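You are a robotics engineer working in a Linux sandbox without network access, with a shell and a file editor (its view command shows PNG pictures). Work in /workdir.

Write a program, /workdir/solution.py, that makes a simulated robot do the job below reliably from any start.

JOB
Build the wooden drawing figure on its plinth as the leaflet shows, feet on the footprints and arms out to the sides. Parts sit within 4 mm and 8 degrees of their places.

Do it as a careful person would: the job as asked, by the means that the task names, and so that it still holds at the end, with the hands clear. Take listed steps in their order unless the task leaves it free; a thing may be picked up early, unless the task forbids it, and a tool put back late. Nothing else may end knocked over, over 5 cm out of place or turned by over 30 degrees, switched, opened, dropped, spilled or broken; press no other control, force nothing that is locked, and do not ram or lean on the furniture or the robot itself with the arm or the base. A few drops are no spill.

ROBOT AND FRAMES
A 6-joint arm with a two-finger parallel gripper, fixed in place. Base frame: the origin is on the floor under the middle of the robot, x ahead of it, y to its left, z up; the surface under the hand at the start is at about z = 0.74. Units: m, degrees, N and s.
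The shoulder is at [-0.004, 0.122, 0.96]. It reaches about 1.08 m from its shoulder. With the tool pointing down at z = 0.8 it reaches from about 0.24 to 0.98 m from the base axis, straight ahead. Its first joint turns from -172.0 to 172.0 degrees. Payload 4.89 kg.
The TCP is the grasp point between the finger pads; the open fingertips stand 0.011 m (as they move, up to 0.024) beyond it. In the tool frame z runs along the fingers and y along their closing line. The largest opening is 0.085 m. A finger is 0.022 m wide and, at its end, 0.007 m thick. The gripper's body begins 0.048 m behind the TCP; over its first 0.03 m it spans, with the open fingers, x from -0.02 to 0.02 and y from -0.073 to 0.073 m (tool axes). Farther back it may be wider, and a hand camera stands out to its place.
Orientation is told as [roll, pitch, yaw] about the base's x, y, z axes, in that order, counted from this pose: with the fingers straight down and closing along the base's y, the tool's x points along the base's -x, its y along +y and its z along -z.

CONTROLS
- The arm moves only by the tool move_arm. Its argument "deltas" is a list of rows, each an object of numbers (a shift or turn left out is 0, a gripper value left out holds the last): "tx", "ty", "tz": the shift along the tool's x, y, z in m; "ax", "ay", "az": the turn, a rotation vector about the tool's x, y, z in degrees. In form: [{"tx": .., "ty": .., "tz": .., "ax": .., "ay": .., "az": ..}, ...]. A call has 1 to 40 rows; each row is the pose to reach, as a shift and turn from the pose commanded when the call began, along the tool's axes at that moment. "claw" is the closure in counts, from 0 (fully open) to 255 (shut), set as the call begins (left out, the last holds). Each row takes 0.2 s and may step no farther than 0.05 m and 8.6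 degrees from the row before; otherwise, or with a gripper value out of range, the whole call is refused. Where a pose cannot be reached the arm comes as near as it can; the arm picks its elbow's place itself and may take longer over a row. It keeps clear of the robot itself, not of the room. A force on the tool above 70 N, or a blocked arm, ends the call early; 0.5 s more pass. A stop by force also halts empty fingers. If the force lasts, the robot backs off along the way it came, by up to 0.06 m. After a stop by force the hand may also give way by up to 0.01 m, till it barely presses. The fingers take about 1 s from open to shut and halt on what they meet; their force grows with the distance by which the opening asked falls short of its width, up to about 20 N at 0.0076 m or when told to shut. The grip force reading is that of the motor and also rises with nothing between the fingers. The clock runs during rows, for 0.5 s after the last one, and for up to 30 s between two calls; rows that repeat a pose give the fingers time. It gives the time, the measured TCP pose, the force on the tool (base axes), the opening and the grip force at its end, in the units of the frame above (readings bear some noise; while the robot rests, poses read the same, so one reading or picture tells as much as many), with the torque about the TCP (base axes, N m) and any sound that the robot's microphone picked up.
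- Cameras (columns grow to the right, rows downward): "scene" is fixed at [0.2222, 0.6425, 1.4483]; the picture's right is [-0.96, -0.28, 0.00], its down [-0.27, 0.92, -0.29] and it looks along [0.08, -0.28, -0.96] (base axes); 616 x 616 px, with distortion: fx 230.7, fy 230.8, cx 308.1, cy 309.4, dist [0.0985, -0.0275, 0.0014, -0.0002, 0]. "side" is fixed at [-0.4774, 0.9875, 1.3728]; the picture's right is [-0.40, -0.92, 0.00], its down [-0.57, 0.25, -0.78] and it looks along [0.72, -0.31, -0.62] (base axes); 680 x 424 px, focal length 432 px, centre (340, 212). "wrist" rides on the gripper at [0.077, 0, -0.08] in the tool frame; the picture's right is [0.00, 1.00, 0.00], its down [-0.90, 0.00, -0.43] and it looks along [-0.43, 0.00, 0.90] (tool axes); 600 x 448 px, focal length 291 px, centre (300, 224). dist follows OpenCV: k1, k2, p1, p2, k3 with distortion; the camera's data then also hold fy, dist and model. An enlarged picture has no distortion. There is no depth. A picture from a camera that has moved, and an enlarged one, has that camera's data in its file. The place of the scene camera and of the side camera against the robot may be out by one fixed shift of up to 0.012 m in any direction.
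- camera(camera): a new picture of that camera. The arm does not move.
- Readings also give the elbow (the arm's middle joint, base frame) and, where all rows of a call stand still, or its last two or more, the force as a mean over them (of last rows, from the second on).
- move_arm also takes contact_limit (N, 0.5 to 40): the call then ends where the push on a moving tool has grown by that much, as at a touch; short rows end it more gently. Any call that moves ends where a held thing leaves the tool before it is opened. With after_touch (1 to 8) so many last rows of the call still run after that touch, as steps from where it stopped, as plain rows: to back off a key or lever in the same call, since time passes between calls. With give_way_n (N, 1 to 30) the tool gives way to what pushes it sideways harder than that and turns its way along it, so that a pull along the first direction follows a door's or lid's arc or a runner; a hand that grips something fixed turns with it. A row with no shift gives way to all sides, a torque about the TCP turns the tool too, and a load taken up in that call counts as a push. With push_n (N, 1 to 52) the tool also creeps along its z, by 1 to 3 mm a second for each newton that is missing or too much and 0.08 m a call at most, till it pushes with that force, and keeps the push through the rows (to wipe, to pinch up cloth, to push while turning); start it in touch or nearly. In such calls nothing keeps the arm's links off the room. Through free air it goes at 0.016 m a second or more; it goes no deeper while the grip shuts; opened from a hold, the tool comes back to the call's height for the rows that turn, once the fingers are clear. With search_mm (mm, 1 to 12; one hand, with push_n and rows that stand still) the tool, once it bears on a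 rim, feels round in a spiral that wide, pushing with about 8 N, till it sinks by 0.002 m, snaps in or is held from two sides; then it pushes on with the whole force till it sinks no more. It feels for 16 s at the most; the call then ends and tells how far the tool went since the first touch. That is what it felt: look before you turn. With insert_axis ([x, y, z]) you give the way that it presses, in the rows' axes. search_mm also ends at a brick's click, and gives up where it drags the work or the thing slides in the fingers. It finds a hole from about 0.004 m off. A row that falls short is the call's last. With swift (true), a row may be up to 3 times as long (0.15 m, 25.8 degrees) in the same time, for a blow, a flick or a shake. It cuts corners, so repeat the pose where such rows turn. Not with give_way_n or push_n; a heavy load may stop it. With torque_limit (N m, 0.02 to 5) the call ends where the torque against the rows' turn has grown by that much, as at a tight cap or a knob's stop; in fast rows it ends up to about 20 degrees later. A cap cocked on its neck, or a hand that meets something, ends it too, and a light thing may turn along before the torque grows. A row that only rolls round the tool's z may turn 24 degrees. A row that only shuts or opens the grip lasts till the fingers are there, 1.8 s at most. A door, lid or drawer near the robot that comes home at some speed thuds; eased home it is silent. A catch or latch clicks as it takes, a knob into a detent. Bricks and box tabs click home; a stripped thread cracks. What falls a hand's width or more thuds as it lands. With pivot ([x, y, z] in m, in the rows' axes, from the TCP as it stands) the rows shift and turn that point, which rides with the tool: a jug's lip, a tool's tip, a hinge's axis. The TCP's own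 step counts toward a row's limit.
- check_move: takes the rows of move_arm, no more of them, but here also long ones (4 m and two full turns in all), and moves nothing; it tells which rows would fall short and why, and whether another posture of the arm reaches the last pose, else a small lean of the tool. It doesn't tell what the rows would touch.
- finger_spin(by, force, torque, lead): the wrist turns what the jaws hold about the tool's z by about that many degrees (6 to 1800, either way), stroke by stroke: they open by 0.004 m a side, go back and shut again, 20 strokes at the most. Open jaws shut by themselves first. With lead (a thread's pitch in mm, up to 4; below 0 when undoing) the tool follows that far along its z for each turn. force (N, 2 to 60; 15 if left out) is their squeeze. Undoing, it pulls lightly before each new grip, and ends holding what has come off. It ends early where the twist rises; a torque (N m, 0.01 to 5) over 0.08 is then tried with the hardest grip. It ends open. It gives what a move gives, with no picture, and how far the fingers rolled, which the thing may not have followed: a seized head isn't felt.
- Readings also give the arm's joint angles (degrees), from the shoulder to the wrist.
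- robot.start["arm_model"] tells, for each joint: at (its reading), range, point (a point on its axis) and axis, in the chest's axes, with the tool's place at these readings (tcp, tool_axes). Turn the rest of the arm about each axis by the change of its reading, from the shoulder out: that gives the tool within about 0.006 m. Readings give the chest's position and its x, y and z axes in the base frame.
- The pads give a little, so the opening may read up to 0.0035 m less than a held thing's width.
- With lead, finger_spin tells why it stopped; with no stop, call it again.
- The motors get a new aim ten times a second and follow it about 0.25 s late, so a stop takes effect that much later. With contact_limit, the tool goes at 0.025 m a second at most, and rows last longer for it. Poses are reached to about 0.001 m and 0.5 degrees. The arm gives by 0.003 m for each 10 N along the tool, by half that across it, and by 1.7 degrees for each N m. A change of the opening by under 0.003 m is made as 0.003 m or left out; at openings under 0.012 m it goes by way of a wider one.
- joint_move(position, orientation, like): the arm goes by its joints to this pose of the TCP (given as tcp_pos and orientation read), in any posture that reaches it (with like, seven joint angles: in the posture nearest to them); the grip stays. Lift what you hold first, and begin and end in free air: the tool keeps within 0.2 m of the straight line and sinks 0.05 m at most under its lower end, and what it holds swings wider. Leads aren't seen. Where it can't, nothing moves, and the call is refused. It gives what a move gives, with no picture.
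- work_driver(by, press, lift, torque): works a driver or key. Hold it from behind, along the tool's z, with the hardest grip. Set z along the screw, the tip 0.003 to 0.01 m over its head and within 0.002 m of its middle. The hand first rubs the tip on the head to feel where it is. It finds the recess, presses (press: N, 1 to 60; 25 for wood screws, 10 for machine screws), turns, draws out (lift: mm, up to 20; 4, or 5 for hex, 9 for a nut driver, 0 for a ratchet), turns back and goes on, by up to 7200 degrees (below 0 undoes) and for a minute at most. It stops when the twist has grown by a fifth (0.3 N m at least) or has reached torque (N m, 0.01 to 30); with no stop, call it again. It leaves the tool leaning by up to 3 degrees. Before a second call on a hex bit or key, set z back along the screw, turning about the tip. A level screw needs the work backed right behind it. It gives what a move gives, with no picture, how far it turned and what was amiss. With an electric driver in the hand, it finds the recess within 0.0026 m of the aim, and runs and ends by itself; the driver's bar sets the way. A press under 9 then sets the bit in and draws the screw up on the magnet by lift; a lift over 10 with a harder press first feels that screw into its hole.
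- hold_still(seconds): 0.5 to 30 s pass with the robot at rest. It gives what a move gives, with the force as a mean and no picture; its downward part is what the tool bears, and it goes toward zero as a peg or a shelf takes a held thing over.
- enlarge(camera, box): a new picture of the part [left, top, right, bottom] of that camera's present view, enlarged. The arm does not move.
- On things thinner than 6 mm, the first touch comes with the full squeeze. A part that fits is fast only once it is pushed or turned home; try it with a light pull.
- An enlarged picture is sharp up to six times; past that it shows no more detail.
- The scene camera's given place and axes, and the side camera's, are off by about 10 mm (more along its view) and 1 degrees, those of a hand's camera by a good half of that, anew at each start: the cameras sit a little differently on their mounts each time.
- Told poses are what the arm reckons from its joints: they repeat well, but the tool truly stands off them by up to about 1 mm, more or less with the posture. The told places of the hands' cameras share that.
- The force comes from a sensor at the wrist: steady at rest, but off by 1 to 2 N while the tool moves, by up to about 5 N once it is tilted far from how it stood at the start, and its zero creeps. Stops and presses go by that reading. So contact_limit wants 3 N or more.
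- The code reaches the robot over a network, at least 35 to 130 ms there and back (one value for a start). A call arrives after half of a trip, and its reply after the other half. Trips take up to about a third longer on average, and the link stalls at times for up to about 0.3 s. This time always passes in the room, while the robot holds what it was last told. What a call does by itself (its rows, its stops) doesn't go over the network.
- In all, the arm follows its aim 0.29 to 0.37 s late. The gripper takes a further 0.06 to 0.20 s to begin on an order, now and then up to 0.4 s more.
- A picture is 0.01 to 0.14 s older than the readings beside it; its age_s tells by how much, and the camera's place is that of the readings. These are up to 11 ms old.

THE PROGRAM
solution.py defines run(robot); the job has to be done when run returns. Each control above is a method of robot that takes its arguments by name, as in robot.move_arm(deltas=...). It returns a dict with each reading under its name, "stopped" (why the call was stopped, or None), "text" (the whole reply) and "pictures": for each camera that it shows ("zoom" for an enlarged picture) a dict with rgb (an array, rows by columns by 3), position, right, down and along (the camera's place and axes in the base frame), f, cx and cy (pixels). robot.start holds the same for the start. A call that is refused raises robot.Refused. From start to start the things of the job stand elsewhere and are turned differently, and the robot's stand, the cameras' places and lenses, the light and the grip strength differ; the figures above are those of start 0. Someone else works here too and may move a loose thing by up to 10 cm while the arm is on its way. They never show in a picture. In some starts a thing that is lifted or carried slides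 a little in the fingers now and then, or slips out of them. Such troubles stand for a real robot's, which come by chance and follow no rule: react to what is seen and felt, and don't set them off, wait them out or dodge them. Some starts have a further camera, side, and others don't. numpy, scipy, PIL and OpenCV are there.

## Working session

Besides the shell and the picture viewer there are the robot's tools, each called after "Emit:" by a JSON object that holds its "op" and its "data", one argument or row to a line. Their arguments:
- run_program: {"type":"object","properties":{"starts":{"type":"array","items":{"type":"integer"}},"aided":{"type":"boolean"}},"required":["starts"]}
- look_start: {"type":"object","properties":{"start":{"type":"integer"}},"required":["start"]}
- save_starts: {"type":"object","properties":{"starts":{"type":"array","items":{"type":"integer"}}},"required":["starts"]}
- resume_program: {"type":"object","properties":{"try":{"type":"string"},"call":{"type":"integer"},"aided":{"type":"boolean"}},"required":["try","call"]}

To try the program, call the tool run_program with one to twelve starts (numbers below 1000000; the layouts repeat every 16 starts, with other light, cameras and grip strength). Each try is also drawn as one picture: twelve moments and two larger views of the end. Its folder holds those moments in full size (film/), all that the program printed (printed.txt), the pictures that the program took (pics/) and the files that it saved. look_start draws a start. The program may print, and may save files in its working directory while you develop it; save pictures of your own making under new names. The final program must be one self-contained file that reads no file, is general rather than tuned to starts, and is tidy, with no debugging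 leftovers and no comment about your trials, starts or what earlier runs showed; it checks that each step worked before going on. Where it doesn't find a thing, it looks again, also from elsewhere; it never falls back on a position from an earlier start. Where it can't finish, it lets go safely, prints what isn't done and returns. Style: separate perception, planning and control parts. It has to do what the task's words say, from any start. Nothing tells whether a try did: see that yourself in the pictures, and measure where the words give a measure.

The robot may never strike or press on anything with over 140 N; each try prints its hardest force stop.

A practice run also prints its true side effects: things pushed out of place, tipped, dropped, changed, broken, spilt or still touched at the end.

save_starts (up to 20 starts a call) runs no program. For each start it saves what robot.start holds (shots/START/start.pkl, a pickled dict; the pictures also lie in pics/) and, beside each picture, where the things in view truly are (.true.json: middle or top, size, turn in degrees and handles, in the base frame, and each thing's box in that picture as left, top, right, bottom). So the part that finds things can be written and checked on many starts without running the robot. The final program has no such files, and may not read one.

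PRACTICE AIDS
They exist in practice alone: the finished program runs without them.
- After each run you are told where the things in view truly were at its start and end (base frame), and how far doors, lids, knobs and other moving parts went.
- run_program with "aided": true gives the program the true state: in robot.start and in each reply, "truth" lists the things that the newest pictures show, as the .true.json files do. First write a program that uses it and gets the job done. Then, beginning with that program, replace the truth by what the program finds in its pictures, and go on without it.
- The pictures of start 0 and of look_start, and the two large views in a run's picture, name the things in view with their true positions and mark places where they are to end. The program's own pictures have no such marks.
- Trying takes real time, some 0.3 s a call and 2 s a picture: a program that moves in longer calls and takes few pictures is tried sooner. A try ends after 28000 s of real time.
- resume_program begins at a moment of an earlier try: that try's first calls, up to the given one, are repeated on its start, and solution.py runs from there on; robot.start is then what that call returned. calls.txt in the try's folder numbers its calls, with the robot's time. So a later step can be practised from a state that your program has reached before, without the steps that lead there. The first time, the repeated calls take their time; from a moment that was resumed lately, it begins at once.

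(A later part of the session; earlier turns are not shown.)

```bash
cd /workdir && cat src/f_grasps.py src/f_plan.py
```

```text
# ======================================================================================
# Planning, part 2: grasps, and moves from one pose of a part to another
# ======================================================================================

@dataclass
class Grip:
    """Where pads can pinch a part (mm): round a point, along an axis or, without one, any way across z."""
    point: tuple
    width: float
    axis: np.ndarray = None
    depth: float = 4.0  # how far the fingertips should pass the point
    exact: bool = False  # whether it holds the part truly enough to set it on a peg


GRIPS = {
    FOOT: [Grip((0, -10, 11), 42.1, Y, 8, True), Grip((0, -20, 11), 20.9, X, 8), Grip((0, 0, 18), 14.9),
           Grip((0, -20, 6.8), 13.6, Z, 6), Grip((0, -10, 13), 42.1, Y)],
    SHIN: [Grip((0, 0, 36), 18.3, None, 7, True), Grip((0, 0, 35.1), 70.3, Z, 5), Grip((0, 0, 54.3), 16.8),
           Grip((0, 0, 10), 14.6)],
    THIGH: [Grip((0, 0, 42), 24.0, None, 9, True), Grip((0, 0, 39), 78.1, Z, 5), Grip((0, 0, 60.6), 20.8),
            Grip((0, 0, 12), 18.9)],
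    PELVIS: [Grip((0, 0, 12.5), 32.6, Y, 8, True), Grip((0, 0, 12.5), 54.0, X, 8), Grip((0, 0, 36.5), 22.8),
             Grip((0, 0, 27), 53.9, Z, 5)],
    CHEST: [Grip((0, 0, 46.2), 33.2, Y, 18, True), Grip((0, 0, 24), 44.0, X), Grip((0, 0, 62.5), 14.7),
            Grip((0, 0, 38.8), 77.7, Z, 5), Grip((-37, 0, 34), 15.7, Y), Grip((37, 0, 34), 15.7, Y)],
    HEAD: [Grip((0, 0, 22), 29.3, None, 8, True), Grip((0, 0, 20), 40.0, Z, 5)],
    UPPER_ARM: [Grip((25, 0, 8.8), 16.1, Y, 6.3, True), Grip((24.8, 0, 8.3), 69.2, X, 5.5),
                Grip((25, 0, 8.8), 16.1, Z, 5), Grip((0, 0, 8.8), 19.5, Y, 5), Grip((51, 0, 7.8), 16.8, Y, 5)],
    FOREARM: [Grip((0, 0, 56.5), 9.0, Y, 8, True), Grip((0, 0, 13), 15.8, None, 7, True),
              Grip((0, 0, 24), 15.2, None, 5), Grip((0, 0, 35.1), 70.3, Z, 4), Grip((0, 0, 57), 15.9, X, 2.5)],
}
SHALLOW_PADS = ((5, 0), (4.5, 4), (4.5, -4), (3.2, 6), (3.2, -6), (3.2, 8), (3.2, -8))  # depth and sideways shift, mm
LEANS = np.outer([0, 10, 20, 30, 38, 45, 52, 58, 64, 70], (1, -1)).ravel()[1:] * DEG
LEAN_COST = 1 / (40 * DEG)
STAND_OFF = 0.05
LIFT = 0.03
FLOOR_GAP = 2.2 * MM  # under the fingertips


@dataclass(eq=False)
class Grasp:
    tool: np.ndarray  # in the part's frame
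    width: float  # 0 for a push with shut fingers
    cost: float
    cramped: bool = False  # whether it is for a part that is hemmed in

    @property
    def opening(self):
        return self.width and min(self.width + (0.006 if self.cramped else 0.013), WIDEST)

    @property
    def margin(self):
        return 1.2 * MM if self.cramped else Space.TIGHT

    def bottom(self, tool):
        """The height of the hand's lowest point, shut on the part or opened."""
        return min(hand_bottom(tool, opening) for opening in (self.width, self.opening))


@dataclass
class Move:
    thing: Thing
    grasp: Grasp
    goal: np.ndarray
    cost: float
    step: Step = None  # the step that the move does; without one it sets the part down on the table


def backed_off(tool, distance=STAND_OFF):
    return tool @ pose_of((0, 0, -distance))


def closing_lines(grip, down):
    """The grip's closing lines that lie about level, in the part's frame."""
    if grip.axis is not None:
        return [grip.axis, -grip.axis] if abs(grip.axis @ down) < 0.65 else []
    if abs(down[2]) > 0.95:
        return [heading(angle) for angle in np.arange(0, 360, 15) * DEG]
    return [unit(np.cross(Z, down)), unit(np.cross(down, Z))]


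def fits_hand(shape, grasp):
    """Whether the pads meet the part at the grip, and nothing else of the hand meets it."""
    local = apply(inverse(grasp.tool), shape.skin(1.5 * MM))
    between = (np.abs(local[:, 0]) < 0.012) & (local[:, 2] < fingertips(grasp.width) + MM)
    return (np.abs(local[between, 1]).max() < grasp.width / 2 + 1.0 * MM
            and box_clearance(local, finger_boxes(grasp.width)[1:]) > 2 * MM)


def grasps_of(thing, exact):
    """For each way to come at a thing, the grasps that differ in where the pads meet it and how wide they open."""
    down = -thing.pose[2, :3]
    for rank, grip in enumerate(GRIPS[thing.shape]):
        width = grip.width * MM
        pads = [(grip.depth, 0)] + [(min(grip.depth, depth), aside) for depth, aside in SHALLOW_PADS]
        leans = LEANS[:7] if exact else LEANS[:13] if thing.upright else LEANS
        for y, lean in itertools.product(closing_lines(grip, down) if grip.exact or not exact else (), leans):
            z = turn(y * lean) @ unit(down - (down @ y) * y)
            frame = pose_of(np.array(grip.point) * MM, np.c_[np.cross(y, z), y, z])
            cost = abs(lean) / (20 * DEG) + 1.3 * min(rank, 2)
            yield [Grasp(frame @ pose_of((aside * MM, 0, depth * MM - fingertips(width))), width,
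                         cost + 0.1 * abs(aside) + 0.5 * (depth < grip.depth) + 1.5 * cramped, cramped)
                   for cramped in (False, True) for depth, aside in pads]


def pushes_of(thing, way, floor):
    """Places for the shut fingers behind a thing, to push it along a level way."""
    side, points = np.cross(Z, way), apply(thing.pose, thing.shape.skin(4 * MM)) - thing.middle
    behind = thing.middle + way * (np.min(points[np.abs(points @ side) < 0.016] @ way) - 0.017)
    leans = [(0, 0), *itertools.product((15, 30, 42, 54), range(0, 360, 30))]
    for (lean, bearing), roll, aside in itertools.product(leans, range(0, 360, 45), (0, 4, -4)):
        rotation = turn(heading(bearing * DEG) * lean * DEG) @ turn(Z * roll * DEG) @ TOOL_DOWN
        tool = pose_of(behind + aside * MM * side - fingertips(0) * rotation[:, 2], rotation)
        tool = shifted(tool, Z * (floor + FLOOR_GAP - hand_bottom(tool, 0)))
        yield Grasp(inverse(thing.pose) @ tool, 0.0, lean / 20 + 0.2 * abs(aside), True)


def working_cost(space, tool, grasp):
    """How awkward it is to come to this tool pose along the fingers and to leave it upward; inf if impossible."""
    poses = (tool, backed_off(tool), shifted(tool, Z * LIFT), backed_off(tool, STAND_OFF / 2))
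    if not all(space.kinematics.reaches(pose) for pose in poses):
        return np.inf
    cost = angle_between(tool[:3, 2], -Z) * LEAN_COST
    for pose in poses:
        least = space.clearance(pose, grasp.opening)
        if least < grasp.margin:
            return np.inf
        cost += 0.4 * max(1 - least / 0.012, 0)
    joints = space.kinematics.solve(poses[1])
    return cost + 2 * max(1 - joints[2] / (35 * DEG), 0) + 2 * max(abs(joints[5]) / (150 * DEG) - 1, 0)


def picks_of(space, thing, exact, bias=lambda grasp: 0.0):
    """The grasps that the arm can take the thing with, and their costs, the cheapest first."""
    picks, floor = [], space.floor_under(thing)
    for grasps in grasps_of(thing, exact):
        if not space.kinematics.reaches(thing.pose @ grasps[0].tool):
            continue
        options = [(grasp.cost + bias(grasp), grasp) for grasp in grasps
                   if hand_bottom(thing.pose @ grasp.tool, grasp.width) > floor + FLOOR_GAP]
        for cost, grasp in sorted(options, key=lambda option: option[0]):
            cost += working_cost(space, thing.pose @ grasp.tool, grasp) if cost < np.inf else 0
            if cost < np.inf and fits_hand(thing.shape, grasp):
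                picks.append((cost, grasp))
                break
    return sorted(picks, key=lambda pick: pick[0])[:120]


def fall_height(table, goal, grasp):
    """How far over its goal a part has to be let go for the fingertips to stay off the table."""
    return max(table + FLOOR_GAP - grasp.bottom(goal @ grasp.tool), 0)


def landing_cost(thing, rotation, grasp):
    """How risky it is to let a part go on the table with this rotation: only a squat one may fall a little."""
    goal = Thing(thing.shape, stood(thing.shape, rotation, (0, 0, 0)))
    if (goal.pose @ grasp.tool)[2, 2] > -0.3:
        return np.inf
    fall = fall_height(0, goal.pose, grasp)
    return fall / (2.5 * MM) if fall <= (10 * MM if goal.middle[2] < 0.02 else 0) else np.inf


def settled(thing, table):
    """A part as it comes to rest on the table when it is left to itself: in the nearest way that it can."""
    shape, up = thing.shape, thing.pose[2, :3]
    nearest = max((pose[2, :3] for rest in shape.rests for pose in alike(shape, rest)), key=lambda other: other @ up)
    return Thing(shape, stood(shape, thing.pose[:3, :3] @ swing(nearest, up), np.array((*thing.middle[:2], table))))


def best_move(space, thing, picks, goals, extra=lambda tool: 0.0):
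    """The cheapest way to take the thing to one of the goals in one grasp, or None."""
    options = [(cost + extra(tool), angle_between(tool[:3, 2], -Z) * LEAN_COST, grasp, goal)
               for cost, grasp in picks for goal in goals for tool in [goal @ grasp.tool]]
    best = Move(thing, None, None, np.inf)
    for cost, least, grasp, goal in sorted(options, key=lambda option: option[0] + option[1])[:1000]:
        if cost + least >= best.cost - 0.02:
            break
        goal = shifted(goal, Z * fall_height(space.table, goal, grasp))
        cost += working_cost(space, goal @ grasp.tool, grasp)
        if cost < best.cost:
            best = Move(thing, grasp, goal, cost)
    return best if best.grasp else None


def share_in_sight(tool, points, screens):
    """The share of the points that the wrist camera sees past things that ride with the tool."""
    local = apply(inverse(tool), points)
    ahead = apply(inverse(CAMERA_ON_TOOL), local)
    seen = np.all(np.abs(ahead[:, :2]) < ahead[:, 2:] * (0.95, 0.7), 1)
    for screen in screens:
        eye, targets = (apply(inverse(screen.pose), some) for some in (CAMERA_ON_TOOL[:3, 3], local))
        for piece in screen.shape.pieces:
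            seen &= ~piece.hides(eye, targets, MM)
    return seen.mean()


def viewpoints(space, hover, points, opening, load=None):
    """Tool poses round a hovering one from which the camera sees the points from two sides."""
    screens, chosen = [Thing(hand_shape(round(opening, 3)), np.eye(4))] + [load] * bool(load), []
    points = points[::len(points) // 60 + 1]
    for side in (1, -1):
        poses = [hover @ pose_of((x, side * y, z)) for z in (0, -0.02, -0.045, -0.075) for x, y in
                 ((-0.045, 0.04), (-0.02, 0.045), (0, 0.045), (-0.06, 0.015), (-0.07, 0.05), (0, 0.065), (0, 0.025),
                  (0.02, 0.03), (0, 0))]
        poses.sort(key=lambda pose: -min(share_in_sight(pose, points, screens), 0.8))
        chosen += itertools.islice((pose for pose in poses if space.clearance(pose, opening, load) > 0.01
                                    and all(gap(pose, other)[0] > 0.03 for other in chosen)), 1)
    return chosen if len(chosen) > 1 else chosen + [hover]


def looking_at(point, distance, bearing, lean=0.0):
    """The tool pose whose camera looks at a point, along a bearing, with the fingers leaning that way."""
    rotation = turn(Z * bearing) @ turn(Y * -lean) @ TOOL_DOWN
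    camera = pose_of(rotation=rotation) @ CAMERA_ON_TOOL
    return pose_of(np.asarray(point) - distance * camera[:3, 2] - camera[:3, 3], rotation)


def outward_bearing(kinematics, point):
    """The bearing of the camera's view of a point when the wrist is not rolled."""
    return np.arctan2(*(point - kinematics.base)[1::-1]) - 12 * DEG


def calibration_poses(kinematics, point):
    """Near views of a low point with the wrist rolled and leaning in different ways, the fingers above all parts."""
    outward = outward_bearing(kinematics, point)
    sights = ((0.24, 130, 0), (0.24, 40, 0), (0.35, 0, 25), (0.24, -40, 0), (0.24, -130, 0))
    return [looking_at(point, distance, outward + turned * DEG, lean * DEG) for distance, turned, lean in sights]


def ring_round(kinematics, point, height, count):
    """Tool poses at a height over the point that look at it from all sides."""
    poses, outward = [], outward_bearing(kinematics, point)
    for turned, lean in zip(np.linspace(-150, 150, count) * DEG, itertools.cycle((3 * DEG, 13 * DEG))):
        pose = looking_at(point, (height + 0.08) / np.cos(25 * DEG + lean), outward + turned, lean)
        poses.append(kinematics.nearest_reached(pose_of((*pose[:2, 3], point[2] + height), pose[:3, :3])))
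    return [pose for pose in poses if pose is not None]


# ======================================================================================
# Planning, part 3: what is known of the table, and which move comes next
# ======================================================================================

class World:
    def __init__(self, kinematics):
        self.kinematics = kinematics
        self.table = 0.74  # as the task tells it, until it is measured
        self.steps, self.loose, self.leaflet = leaflet_steps(), [], []
        self.fixed, self.spots = np.zeros((2, 0, 3))
        self.top = None  # the corners of the table's top, as far as it has been seen

    @property
    def plinth(self):
        return self.steps[0].thing.pose

    @property
    def figure(self):
        return [step.thing for step in self.steps if step.thing]

    @property
    def open_steps(self):
        return [step for step in self.steps if not step.thing]

    @property
    def missing(self):
        """The shapes of the parts that are still needed and whose places aren't known."""
        wanted = Counter(step.shape for step in self.open_steps) - Counter(thing.shape for thing in self.loose)
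        return list(wanted.elements())

    @property
    def faults(self):
        """What is still wrong with the figure, in words."""
        return [f"{step.name} (turned)" if step.thing else step.name for step in self.steps
                if not step.thing or abs(step.yaw_error(self.plinth)) > 8 * DEG]

    def things(self, *but):
        return [thing for thing in self.figure + self.loose if thing not in but]

    def space(self, *but):
        return Space(self.kinematics, self.table, self.top, self.fixed, self.things(*but))

    def wary_space(self, *but, turn_of=None):
        """The space with a wide berth round the figure; with turn_of, as it will be at that step."""
        earlier = self.steps[:self.steps.index(turn_of)] if turn_of else []
        figure = self.figure + [Thing(step.shape, step.drawn(self.plinth)) for step in earlier if not step.thing]
        loose = [thing for thing in self.loose if all(step.shape is not thing.shape for step in earlier)]
        skin = np.concatenate([apply(thing.pose, thing.shape.skin(8 * MM)) for thing in figure if thing not in but])
        berth = [skin[skin[:, 2] > self.table + 0.09] + 0.014 * way for way in (X, -X, Y, -Y, Z)]
        return Space(self.kinematics, self.table, self.top, np.concatenate([self.fixed, *berth]),
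                     [thing for thing in figure + loose if thing not in but])

    def take_out(self, step):
        """Counts the step, and all that rests on it, as not done."""
        for other in [step, *self.borne_by(step)]:
            other.thing = None

    def borne_by(self, step):
        """The parts in place that rest on this step's part, directly or not, in the order of the leaflet."""
        borne = []
        for other in self.steps:
            if other.thing and any(parent is step or parent in borne for parent in other.parents):
                borne.append(other)
        return borne

    def linked(self, step):
        """The parts in place that lean together with this step's part."""
        chest = next(other for other in self.steps if other.shape is CHEST)
        upper = [chest, *self.borne_by(chest)]
        return upper if step in upper else [step]


class Planner:
    def __init__(self, world):
        self.world = world
        self.within_reach = {}  # parts that the growing figure won't wall in, with the poses that this holds for
        self.failed = []  # tool poses at which a grasp went wrong
        self.daring = False  # whether grasps may do without the wide berth round the figure

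    def next_move(self, step):
        """The move that does the step, or else one that prepares it, or None."""
        things = [thing for thing in self.world.loose if thing.shape is step.shape]
        plans = (self.fitting, self.staging, self.clearing, self.pushing)
        for self.daring, plan in itertools.product((False, True), plans):
            moves = [move for move in (plan(thing, step) for thing in things) if move]
            if moves:
                return min(moves, key=lambda move: move.cost)
        return None

    def early_move(self, step):
        """A move that brings out a part before the figure walls it in, or None."""
        self.daring = False
        for thing in self.world.loose:
            if thing.shape is not step.shape and gap(self.within_reach.get(thing, np.eye(4)), thing.pose)[0] > 0.005:
                if not self.stays_in_reach(thing) and (move := self.staging(thing)):
                    return move
                self.within_reach[thing] = thing.pose
        return None

    def stays_in_reach(self, thing):
        last_turn = [step for step in self.world.steps if step.shape is thing.shape][-1]
        picks = picks_of(self.world.wary_space(thing, turn_of=last_turn), thing, thing.upright)
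        return bool(picks) and picks[0][0] < (2.5 if thing.upright else 4.0)

    def again(self, move, like):
        """The move planned anew for its part's present pose, with the tool as near as may be to the given pose."""
        move = (self.fitting if move.step else self.staging)(move.thing, move.step, like)
        if move is None:
            raise Trouble("the part can't be taken as planned")
        return move

    def space_round(self, thing, *but):
        on_figure = thing.middle[2] > self.world.table + 0.09
        return self.world.space(*but) if on_figure or self.daring else self.world.wary_space(*but)

    def failure_cost(self, tool):
        gaps = (gap(tool, other) for other in self.failed)
        return 1.5 * sum(distance < 0.015 and angle < 20 * DEG for distance, angle in gaps)

    def picks(self, thing, exact, like=None, extra=lambda grasp: 0.0):
        def bias(grasp):
            tool = thing.pose @ grasp.tool
            return extra(grasp) + self.failure_cost(tool) + (0 if like is None else gap(like, tool)[1])

        return picks_of(self.space_round(thing, thing), thing, exact, bias)

    def fitting(self, thing, step, like=None):
        """The best way to take an upright part straight to its seat, the camera on the seat's side of the figure."""
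        if not thing.upright:
            return None
        plinth = self.world.plinth
        side = np.clip(apply(inverse(plinth), step.drawn(plinth)[:3, 3])[0] / 0.01, -1, 1)

        def blindness(tool):
            facing = tool[:3, 0] @ plinth[:3, 0]
            return 0.4 * (1 - (facing * side if abs(side) > 0.5 else abs(facing)))

        move = best_move(self.world.space(thing), thing, self.picks(thing, True, like),
                         alike(thing.shape, step.seat(plinth)), blindness)
        return move and replace(move, step=step)

    def staging(self, thing, _=None, like=None, grasp=None):
        """The best way to set a part down in the open, as upright as can be, and to be taken on from there."""
        first, as_held = None, [TOOL_DOWN @ grasp.tool[:3, :3].T] if grasp else []
        for rotation in [*ways_up(thing), *as_held]:
            for move in itertools.islice(self.placings(thing, rotation, like, grasp), 8):
                first = first or move
                if self.leads_on(move):
                    return move
            if first and first.goal[2, 2] > 0.9:
                break
        return first

    def placings(self, thing, rotation, like=None, grasp=None):
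        """Moves that set a part down with this rotation at various spots and yaws; with a grasp, it is held so."""
        cost = functools.partial(landing_cost, thing, rotation)
        picks = [(0.0, grasp)] if grasp else self.picks(thing, False, like, cost)
        if not picks or picks[0][0] == np.inf:
            return
        space, spots = self.world.wary_space(thing), list(enumerate(self.open_spots(thing)))
        for some in (spots[:2], spots[2:4], spots[4:]):
            moves = []
            for (rank, spot), yaws in itertools.product(some, np.arange(0, 360, 18).reshape(4, 5) * DEG):
                goals = [stood(thing.shape, turn(Z * yaw) @ rotation, spot) for yaw in yaws]
                move = best_move(space, thing, picks, goals)
                moves += [replace(move, cost=move.cost + 0.3 * rank)] if move else []
            yield from sorted(moves, key=lambda move: move.cost)

    def leads_on(self, move):
        """Whether there is a way for a move onto the table, and a next move from there."""
        shape, grasp = move.thing.shape, move.grasp
        start, end = (shifted(pose @ grasp.tool, Z * LIFT) for pose in (move.thing.pose, move.goal))
        try:
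            self.world.space(move.thing).route(start, end, grasp.width, Thing(shape, inverse(grasp.tool)))
        except NoWay:
            return False
        moved, world = settled(Thing(shape, move.goal), self.world.table), copy.copy(self.world)
        world.loose = [thing for thing in world.loose if thing is not move.thing] + [moved]
        then, step = Planner(world), next(iter(world.open_steps), world.steps[0])
        if not moved.upright:
            return any(next(then.placings(moved, way), None) for way in ways_up(moved) if way[2, 2] > 0.9)
        return then.fitting(moved, step) is not None if step.shape is shape else then.stays_in_reach(moved)

    def clearing(self, thing, _=None):
        """A move that takes a neighbour out of the way of a part that can't be grasped."""
        near = [other for other in self.world.loose if other is not thing and gap(other.pose, thing.pose)[0] < 0.16]
        for other in sorted(near, key=lambda other: gap(other.pose, thing.pose)[0]):
            if picks_of(self.space_round(thing, thing, other), thing, False) and (move := self.staging(other)):
                return move
        return None

    def pushing(self, thing, _=None):
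        """A push that brings a part that can't be grasped to a place where it can."""
        space, cleared = self.space_round(thing), self.space_round(thing, thing)
        moves = [Move(thing, grasp, goal, cost + grasp.cost + self.failure_cost(thing.pose @ grasp.tool))
                 for cost, goal in self.push_goals(thing, cleared)
                 for grasp in pushes_of(thing, unit((goal - thing.pose)[:3, 3]), space.floor_under(thing))]
        for move in sorted(moves, key=lambda move: move.cost):
            start, end = thing.pose @ move.grasp.tool, move.goal @ move.grasp.tool
            if (working_cost(space, start, move.grasp) < np.inf and working_cost(cleared, end, move.grasp) < np.inf
                    and all(cleared.clearance(pose, 0) > move.grasp.margin for pose in np.linspace(start, end, 20))):
                return move
        return None

    def push_goals(self, thing, space):
        """Poses that a part can be pushed to in a straight line and taken from, with their costs."""
        low = cKDTree(space.points[space.points[:, 2] < space.table + 0.04, :2])
        for angle, length in itertools.product(np.arange(0, 360, 20) * DEG, (0.06, 0.1)):
            moved = Thing(thing.shape, shifted(thing.pose, heading(angle) * length))
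            track = low.query(np.linspace(thing.middle, moved.middle, 12)[:, :2])[0]
            if track.min() > min(track[0], 0.02) - 2 * MM and low.query(moved.points[:, :2])[0].min() > 0.008:
                astray = np.linalg.norm((self.world.spots - moved.middle)[:, :2], axis=1).min()
                for cost, _ in picks_of(space, settled(moved, space.table), False)[:1]:
                    yield 0.3 * cost + astray / 0.05, moved.pose

    def open_spots(self, thing):
        """A few places with room round them, far from the table's edge and within easy reach, the best first."""
        world = self.world
        taken = np.concatenate([world.fixed, *(other.points for other in world.things(thing))])
        room = cKDTree(taken[:, :2]).query(world.spots[:, :2])[0]
        radius, from_figure, way = (np.linalg.norm(world.spots[:, :2] - point[:2], axis=1)
                                    for point in (world.kinematics.base, world.plinth[:3, 3], thing.middle))
        merit = (np.minimum(room, 0.1) + 0.5 * np.minimum(inset(world.spots[:, :2], world.top), 0.25)
                 - 0.1 * from_figure - 0.05 * way - 0.5 * np.maximum(np.abs(radius - 0.65) - 0.15, 0))
        merit[(room < 0.055) | (from_figure < 0.17) | (way < 0.04)] = -np.inf
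        chosen = []
        for index in np.argsort(-merit)[:np.isfinite(merit).sum()]:
            if len(chosen) < 7 and all(np.linalg.norm(world.spots[index] - spot) > 0.07 for spot in chosen):
                chosen.append(world.spots[index])
        return chosen


def ways_up(thing):
    """The rotations to set a part down in, the most wanted first. A squat part rights itself from a lean."""
    down = -thing.pose[2, :3]
    if thing.shape.squat and not thing.upright:
        yield turn(unit(np.cross(down, -Z)) * 20 * DEG)
    yield np.eye(3)
    if down[2] > 0.5:
        yield from (rest[:3, :3] for rest in thing.shape.rests if abs(rest[2, 2]) < 0.3)
    if not thing.upright:
        yield thing.pose[:3, :3]
```

```bash
cd /workdir && cat src/g_arm.py src/i_builder.py
```

```text
# ======================================================================================
# Control, part 1: the arm, the fingers and the wrist camera
# ======================================================================================

class Arm:
    def __init__(self, robot):
        self.robot, self.reading = robot, robot.start
        self.lens = robot.start["pictures"]["wrist"]
        self.mount, self.white = np.eye(4), (0.0, 0.0, 0.0)
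        self.aim = self.pose
        self.load = None  # the held thing, in the tool frame
        self.grasp = None

    @property
    def pose(self):
        rotation = Rotation.from_euler("xyz", self.reading["orientation"], degrees=True).as_matrix()
        return pose_of(self.reading["tcp_pos"], rotation @ TOOL_DOWN)

    @property
    def opening(self):
        return max(self.reading["opening"], 0.0)

    @property
    def held(self):
        return self.load and Thing(self.load.shape, self.pose @ self.load.pose)

    @property
    def force(self):
        return np.array(self.reading.get("mean force", self.reading["contact_force"]))

    def send(self, poses, rest, **options):
        """One call through the poses; tells whether it ran to its end."""
        back, rows = inverse(self.aim), []
        for pose in poses:
            step = back @ pose
            values = np.r_[step[:3, 3], turn_vector(step[:3, :3]) / DEG]
            rows.append(dict(zip(("tx", "ty", "tz", "ax", "ay", "az"), map(float, values))))
        try:
            self.reading = self.robot.move_arm(deltas=rows + rows[-1:] * rest, **options)
        except self.robot.Refused as refusal:
            self.aim = self.pose
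            raise Trouble(f"a move was refused: {refusal}")
        self.reckon(poses[-1])
        if self.load and (self.opening < 0.003 or "left the tool" in (self.reading["stopped"] or "")):
            name, self.load = self.load.shape.name, None
            raise Trouble(f"the {name} slipped out of the fingers")
        return not self.reading["stopped"] and gap(self.pose, poses[-1])[0] < 0.012

    def reckon(self, asked):
        """Keeps track of the commanded pose. The arm follows it in coarse steps, so readings correct it only slowly."""
        distance, angle = gap(asked, self.pose)
        if self.reading["stopped"] or distance > 0.012:
            self.aim = self.pose
        elif np.linalg.norm(self.force) > 3:
            self.aim = asked
        else:
            error = inverse(asked) @ self.pose
            self.aim = asked @ pose_of(error[:3, 3] * max(0.15, 1 - 1.0 * MM / (distance + 1e-9)),
                                       turn(turn_vector(error[:3, :3]) * max(0.08, 1 - 0.5 * DEG / (angle + 1e-9))))

    def follow(self, way, rooms, rest=2, **options):
        """Runs along a finely drawn way, more slowly with a part in the fingers and where there is little room."""
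        poses, last, stride = [], self.aim, 0.024 if self.load else 0.042
        paces = np.clip(ndimage.minimum_filter1d(rooms, 13) / 0.035, 0.25, 1)  # the arm lags, and so cuts corners
        for pose, following, pace in zip(way, way[1:], paces):
            distance, angle = gap(last, following)
            if distance > min(0.02 + 0.01 * len(poses), stride, 0.042 * pace) or angle > 7.6 * DEG * pace:
                poses.append(pose)
                last = pose
        poses.append(way[-1])
        while poses:
            some = list(itertools.takewhile(lambda pose: gap(self.aim, pose)[1] < 165 * DEG, poses[:36]))
            poses = poses[len(some):]
            if not self.send(some, 0 if poses else rest, **options):
                if self.reading["stopped"]:
                    raise Trouble(f"the arm was stopped on its way ({self.reading['stopped']})")
                raise NoWay("the arm fell short")

    def slide(self, goal, stride=0.02, rest=2, **options):
        """A straight move; tells whether it ran to its end."""
        start = self.aim
        distance, angle = gap(start, goal)
        count = int(np.clip(max(distance / stride, angle / (5 * DEG)), 0, 35)) + 1
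        spin = turn_vector(goal[:3, :3] @ start[:3, :3].T)
        return self.send([pose_of(start[:3, 3] + share * (goal - start)[:3, 3], turn(share * spin) @ start[:3, :3])
                          for share in np.arange(1, count + 1) / count], rest, **options)

    @staticmethod
    def claw_for(opening):
        return int(np.clip(round((0.0853 - opening) / 0.000334), 0, 255))

    def set_fingers(self, opening):
        self.send([self.aim], 2, claw=self.claw_for(opening))

    def grip(self, thing, grasp):
        """Shuts the fingers on a thing; tells whether they stopped at its width."""
        load = Thing(thing.shape, inverse(self.pose) @ thing.pose)
        self.set_fingers(0)
        if abs(self.opening - grasp.width + 0.0005) < 0.003:
            self.load, self.grasp = load, grasp
        return self.load is not None

    def release(self, grasp):
        self.load = None
        self.set_fingers(grasp.opening)

    def look(self, points=None, margin=1.15):
        """A picture from the wrist, enlarged round the points if there are any."""
        tool = self.pose
        whole = View(self.lens, tool, self.mount)
        pixels = np.clip([(0, 0), whole.size] if points is None else whole.project(points) + 0.5, 0, whole.size)
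        low, high = pixels.min(0), pixels.max(0)
        half = np.clip(np.max((high - low + 12) / whole.size) * margin, 0.17, 0.999) * whole.size / 2
        middle = np.clip((low + high) / 2, half + 0.01, whole.size - half - 0.01)
        box = [float(value) for value in np.r_[middle - half, middle + half]]
        screens = [Thing(hand_shape(round(self.opening, 3)), tool)] + [self.held] * bool(self.load)
        view = View(self.robot.enlarge(camera="wrist", box=box)["pictures"]["zoom"], tool, self.mount, screens)
        view.white = self.white
        return view


# ======================================================================================
# Control, part 3: the job
# ======================================================================================

class Builder:
    HOVER = 0.035
    DESCENT = (25, 20, 16, 13, 11, 9, 7, 5, 3, 1.5, 0)  # mm over the seat
    MOST_TROUBLES = 14
    MOST_IMPASSES = 3
    MOST_MOVES = 12  # for one step

    def __init__(self, robot):
        self.arm, self.world = Arm(robot), World(Kinematics(robot.start))
        self.scout, self.planner = Scout(self.arm, self.world), Planner(self.world)
        self.doubt_at = None  # where something went wrong, until the table has been checked
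        self.reviewed = True  # whether the table has been checked since the last move
        self.moves, self.regrasps = Counter(), Counter()  # by step
        self.trued = []  # the parts in place whose bearing has been seen to
        self.impasses = 0

    def build(self):
        """Works until the figure stands or too much has gone wrong; tells whether it stands."""
        for _ in range(self.MOST_TROUBLES):
            try:
                while self.impasses < self.MOST_IMPASSES:
                    if not self.advance():
                        return True
            except Trouble as trouble:
                print(f"Trouble: {trouble}.")
                self.doubt_at = self.arm.pose[:3, 3] if self.doubt_at is None else self.doubt_at
        return False

    def advance(self):
        """Does the next thing that is due; tells whether there was one."""
        world = self.world
        if self.arm.load:
            self.set_aside()
        elif not world.steps[0].thing:
            self.scout.first_look()
            self.doubt_at = world.plinth[:3, 3] if world.missing else None
        elif self.doubt_at is not None:
            self.scout.review(self.doubt_at)
            self.doubt_at, self.reviewed, self.trued = None, True, []
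        elif world.open_steps:
            self.work_on(world.open_steps[0])
        else:
            self.confirm()
            return False
        return True

    def work_on(self, step):
        self.impasses += 1
        if self.moves[step] >= self.MOST_MOVES:
            raise Trouble(f"no move brings the {step.name} to its place")
        for other in self.world.steps[1:] * 2:
            if other.thing and other.shape is step.parents[0].shape:
                self.true_up(other)
        for parent in step.parents:
            if abs(parent.yaw_error(self.world.plinth)) > 15 * DEG:
                raise Trouble(f"the {parent.name} is turned too far to build on")
        move = self.planner.early_move(step) or self.planner.next_move(step)
        if move is None:
            raise Trouble(f"the {step.name} is missing or can't be taken")
        self.impasses = 0
        self.moves[step] += 1
        (self.carry_out if move.grasp.width else self.push)(move)

    def carry_out(self, move):
        try:
            move = self.take(move)
        except Trouble:
            self.planner.failed.append(move.thing.pose @ move.grasp.tool)
            raise
        if move:
            self.reviewed = False
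            (self.fit_on if move.step else self.set_down)(move)

    def push(self, move):
        """Pushes a part along the table with the shut fingers; it has to be looked for afterwards."""
        arm, start = self.arm, move.thing.pose @ move.grasp.tool
        self.planner.failed.append(start)
        self.scout.travel(backed_off(start), 0)
        arm.set_fingers(0)
        self.world.loose.remove(move.thing)
        self.doubt_at = move.goal[:3, 3]
        if arm.slide(start, stride=0.01, contact_limit=5):
            arm.slide(move.goal @ move.grasp.tool, stride=0.003, contact_limit=5)
        arm.slide(backed_off(arm.aim), stride=0.01)

    def take(self, move):
        """Looks at a part closely and lifts it; gives the move as it then stands, or None if a new plan is needed."""
        arm, world, scout, thing = self.arm, self.world, self.scout, move.thing
        hover = backed_off(thing.pose @ move.grasp.tool)
        views = scout.views_round(hover, thing.points, thing.points, move.grasp.opening, space=world.wary_space())
        if scout.rests_otherwise(views, thing):
            return None
        scout.locate(views, thing)
        move = self.planner.again(move, hover)
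        scout.travel(backed_off(thing.pose @ move.grasp.tool), move.grasp.opening)
        if not self.reviewed and stray_wood(arm.look(), world.things() + world.leaflet, thing.middle):
            raise Trouble(f"something has come to lie beside the {thing.shape.name}")
        scout.locate(views + [arm.look(thing.points)], thing, 0.15)
        tool = thing.pose @ move.grasp.tool
        if not (arm.slide(tool, stride=0.01, contact_limit=6) and arm.grip(thing, move.grasp)):
            arm.release(move.grasp)
            arm.slide(backed_off(tool))
            world.loose.remove(thing)
            raise Trouble(f"the fingers did not get the {thing.shape.name}")
        world.loose.remove(thing)
        arm.slide(shifted(tool, Z * LIFT), stride=0.006)
        return move

    def set_down(self, move):
        """Stands the held part on the table, feeling for the top."""
        arm = self.arm
        self.scout.travel(shifted(move.goal @ inverse(arm.load.pose), Z * LIFT))
        self.check_grasp()
        tool = move.goal @ inverse(arm.load.pose)
        spare = min(arm.grasp.bottom(tool) - self.world.table - MM, 0.003)
        if arm.slide(shifted(tool, Z * (0.008 - spare)), stride=0.006, contact_limit=4):
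            arm.slide(shifted(tool, Z * -spare), stride=0.0007, contact_limit=3.5)
        self.world.loose.append(settled(arm.held, self.world.table))
        arm.release(arm.grasp)
        arm.slide(backed_off(arm.aim), stride=0.008)

    def set_aside(self):
        """Puts the held part down in the open, to be taken afresh."""
        arm = self.arm
        grasp = replace(arm.grasp, tool=inverse(arm.load.pose))
        move = self.planner.staging(arm.held, grasp=grasp)
        if move is None:
            raise Trouble(f"there is no place to put the {arm.load.shape.name} down")
        self.set_down(move)

    def fit_on(self, move):
        """Lowers the held part onto its pegs, lets go, and checks that it sits there."""
        arm, world, step = self.arm, self.world, move.step
        spin = (inverse(step.seat(world.plinth)) @ move.goal)[:3, :3]

        def tool_at(height):
            return step.seat(world.plinth) @ pose_of(Z * (height - step.overshoot), spin) @ inverse(arm.load.pose)

        for _ in range(3):
            self.aim(step, tool_at(self.HOVER))
            self.scout.travel(tool_at(0.03))
            if not self.check_grasp() and self.regrasps[step] < 3:
                print(f"The {step.name} has slid in the fingers.")
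                self.regrasps[step] += 1
                return
            arm.send([tool_at(height * MM) for height in self.DESCENT], 2, contact_limit=9)
            if gap(arm.pose, tool_at(0))[0] < 0.003:
                break
            arm.slide(tool_at(self.HOVER), stride=0.005)
        else:
            raise Trouble(f"the {step.name} did not go onto its peg")
        step.thing = Thing(step.shape, step.seat(world.plinth))
        arm.release(arm.grasp)
        arm.slide(backed_off(arm.aim), stride=0.01)
        views = self.scout.views_round(arm.aim, step.thing.points, self.focus(step))
        body = fit_figure(views, world.linked(step), world.things())[step]
        if not body.seen or np.linalg.norm(body.pose[:3, 3] - step.socket) > 0.0035:
            raise Trouble(f"the {step.name} may not sit on its peg")

    def true_up(self, step):
        """Sets a topmost part straight on its peg if it is not. An upper arm is looked at in any case."""
        arm, world, thing = self.arm, self.world, step.thing
        if thing in self.trued or world.borne_by(step) or (step.straight(world.plinth) and step.shape is not UPPER_ARM):
            return
        self.trued.append(thing)
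        for _, grasp in self.planner.picks(thing, True)[:1] * 3:
            views = self.scout.views_round(backed_off(thing.pose @ grasp.tool), thing.points, self.focus(step),
                                           grasp.opening)
            if not fit_figure(views, world.linked(step), world.things())[step].seen or step.straight(world.plinth):
                return
            self.trued = [thing]  # the others may turn with it
            tool, seat = thing.pose @ grasp.tool, step.seat_at(yaw_of(thing.pose) - step.yaw_error(world.plinth))
            self.scout.travel(backed_off(tool), grasp.opening)
            if arm.slide(tool, stride=0.01, contact_limit=4) and arm.grip(thing, grasp):
                arm.slide(shifted(seat, Z * -step.overshoot) @ grasp.tool, contact_limit=4)
                thing.pose = arm.held.pose
            arm.release(grasp)
            arm.slide(backed_off(arm.aim), stride=0.01)

    def focus(self, step):
        """The points that a close picture of a part in place should take in."""
        steps = self.world.linked(step) if step.shape in (UPPER_ARM, FOREARM) else [step]
        return np.concatenate([other.thing.points for other in steps])

    def check_grasp(self):
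        """Measures the part in the fingers; tells whether it sits there as it was taken."""
        arm = self.arm
        body, firm = fit_held(arm.look(arm.held.points, 1.3), arm.load)
        if body.support > 0.55:
            arm.load.pose = body.pose
        return firm

    def aim(self, step, hover):
        """Measures the pegs for the held part from beside its place."""
        world = self.world
        steps = [other for other in world.steps if any(other in world.linked(parent) for parent in step.parents)]
        bearers = np.concatenate([parent.thing.points for parent in step.parents])
        views = self.scout.views_round(hover, bearers[np.linalg.norm(bearers - step.socket, axis=1) < 0.025],
                                       bearers[bearers[:, 2] > step.socket[2] - 0.06], margin=1.4)
        bodies = fit_figure(views, steps, world.things())
        if any(body.length > 0.02 and not (body.seen and body.support > 0.5) for body in map(bodies.get, step.parents)):
            raise Trouble(f"the peg for the {step.name} is not where it was")

    def confirm(self):
        """Checks the finished figure."""
        self.scout.check_figure()
        for step in self.world.steps[1:]:
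            if not step.thing:
                raise Trouble(f"the {step.name} is not in its place")
            self.true_up(step)

    def finish(self):
        """Leaves the hand empty and clear of everything, as far as that can be done safely."""
        for action in ([self.set_aside] if self.arm.load else []) + [self.scout.withdraw]:
            try:
                action()
            except Trouble as trouble:
                print(f"Trouble: {trouble}.")


def run(robot):
    builder = Builder(robot)
    confirmed = builder.build()
    builder.finish()
    faults = builder.world.faults or ([] if confirmed else ["the last check"])
    print("Not done: " + ", ".join(faults) if faults else "The figure is built.")
```

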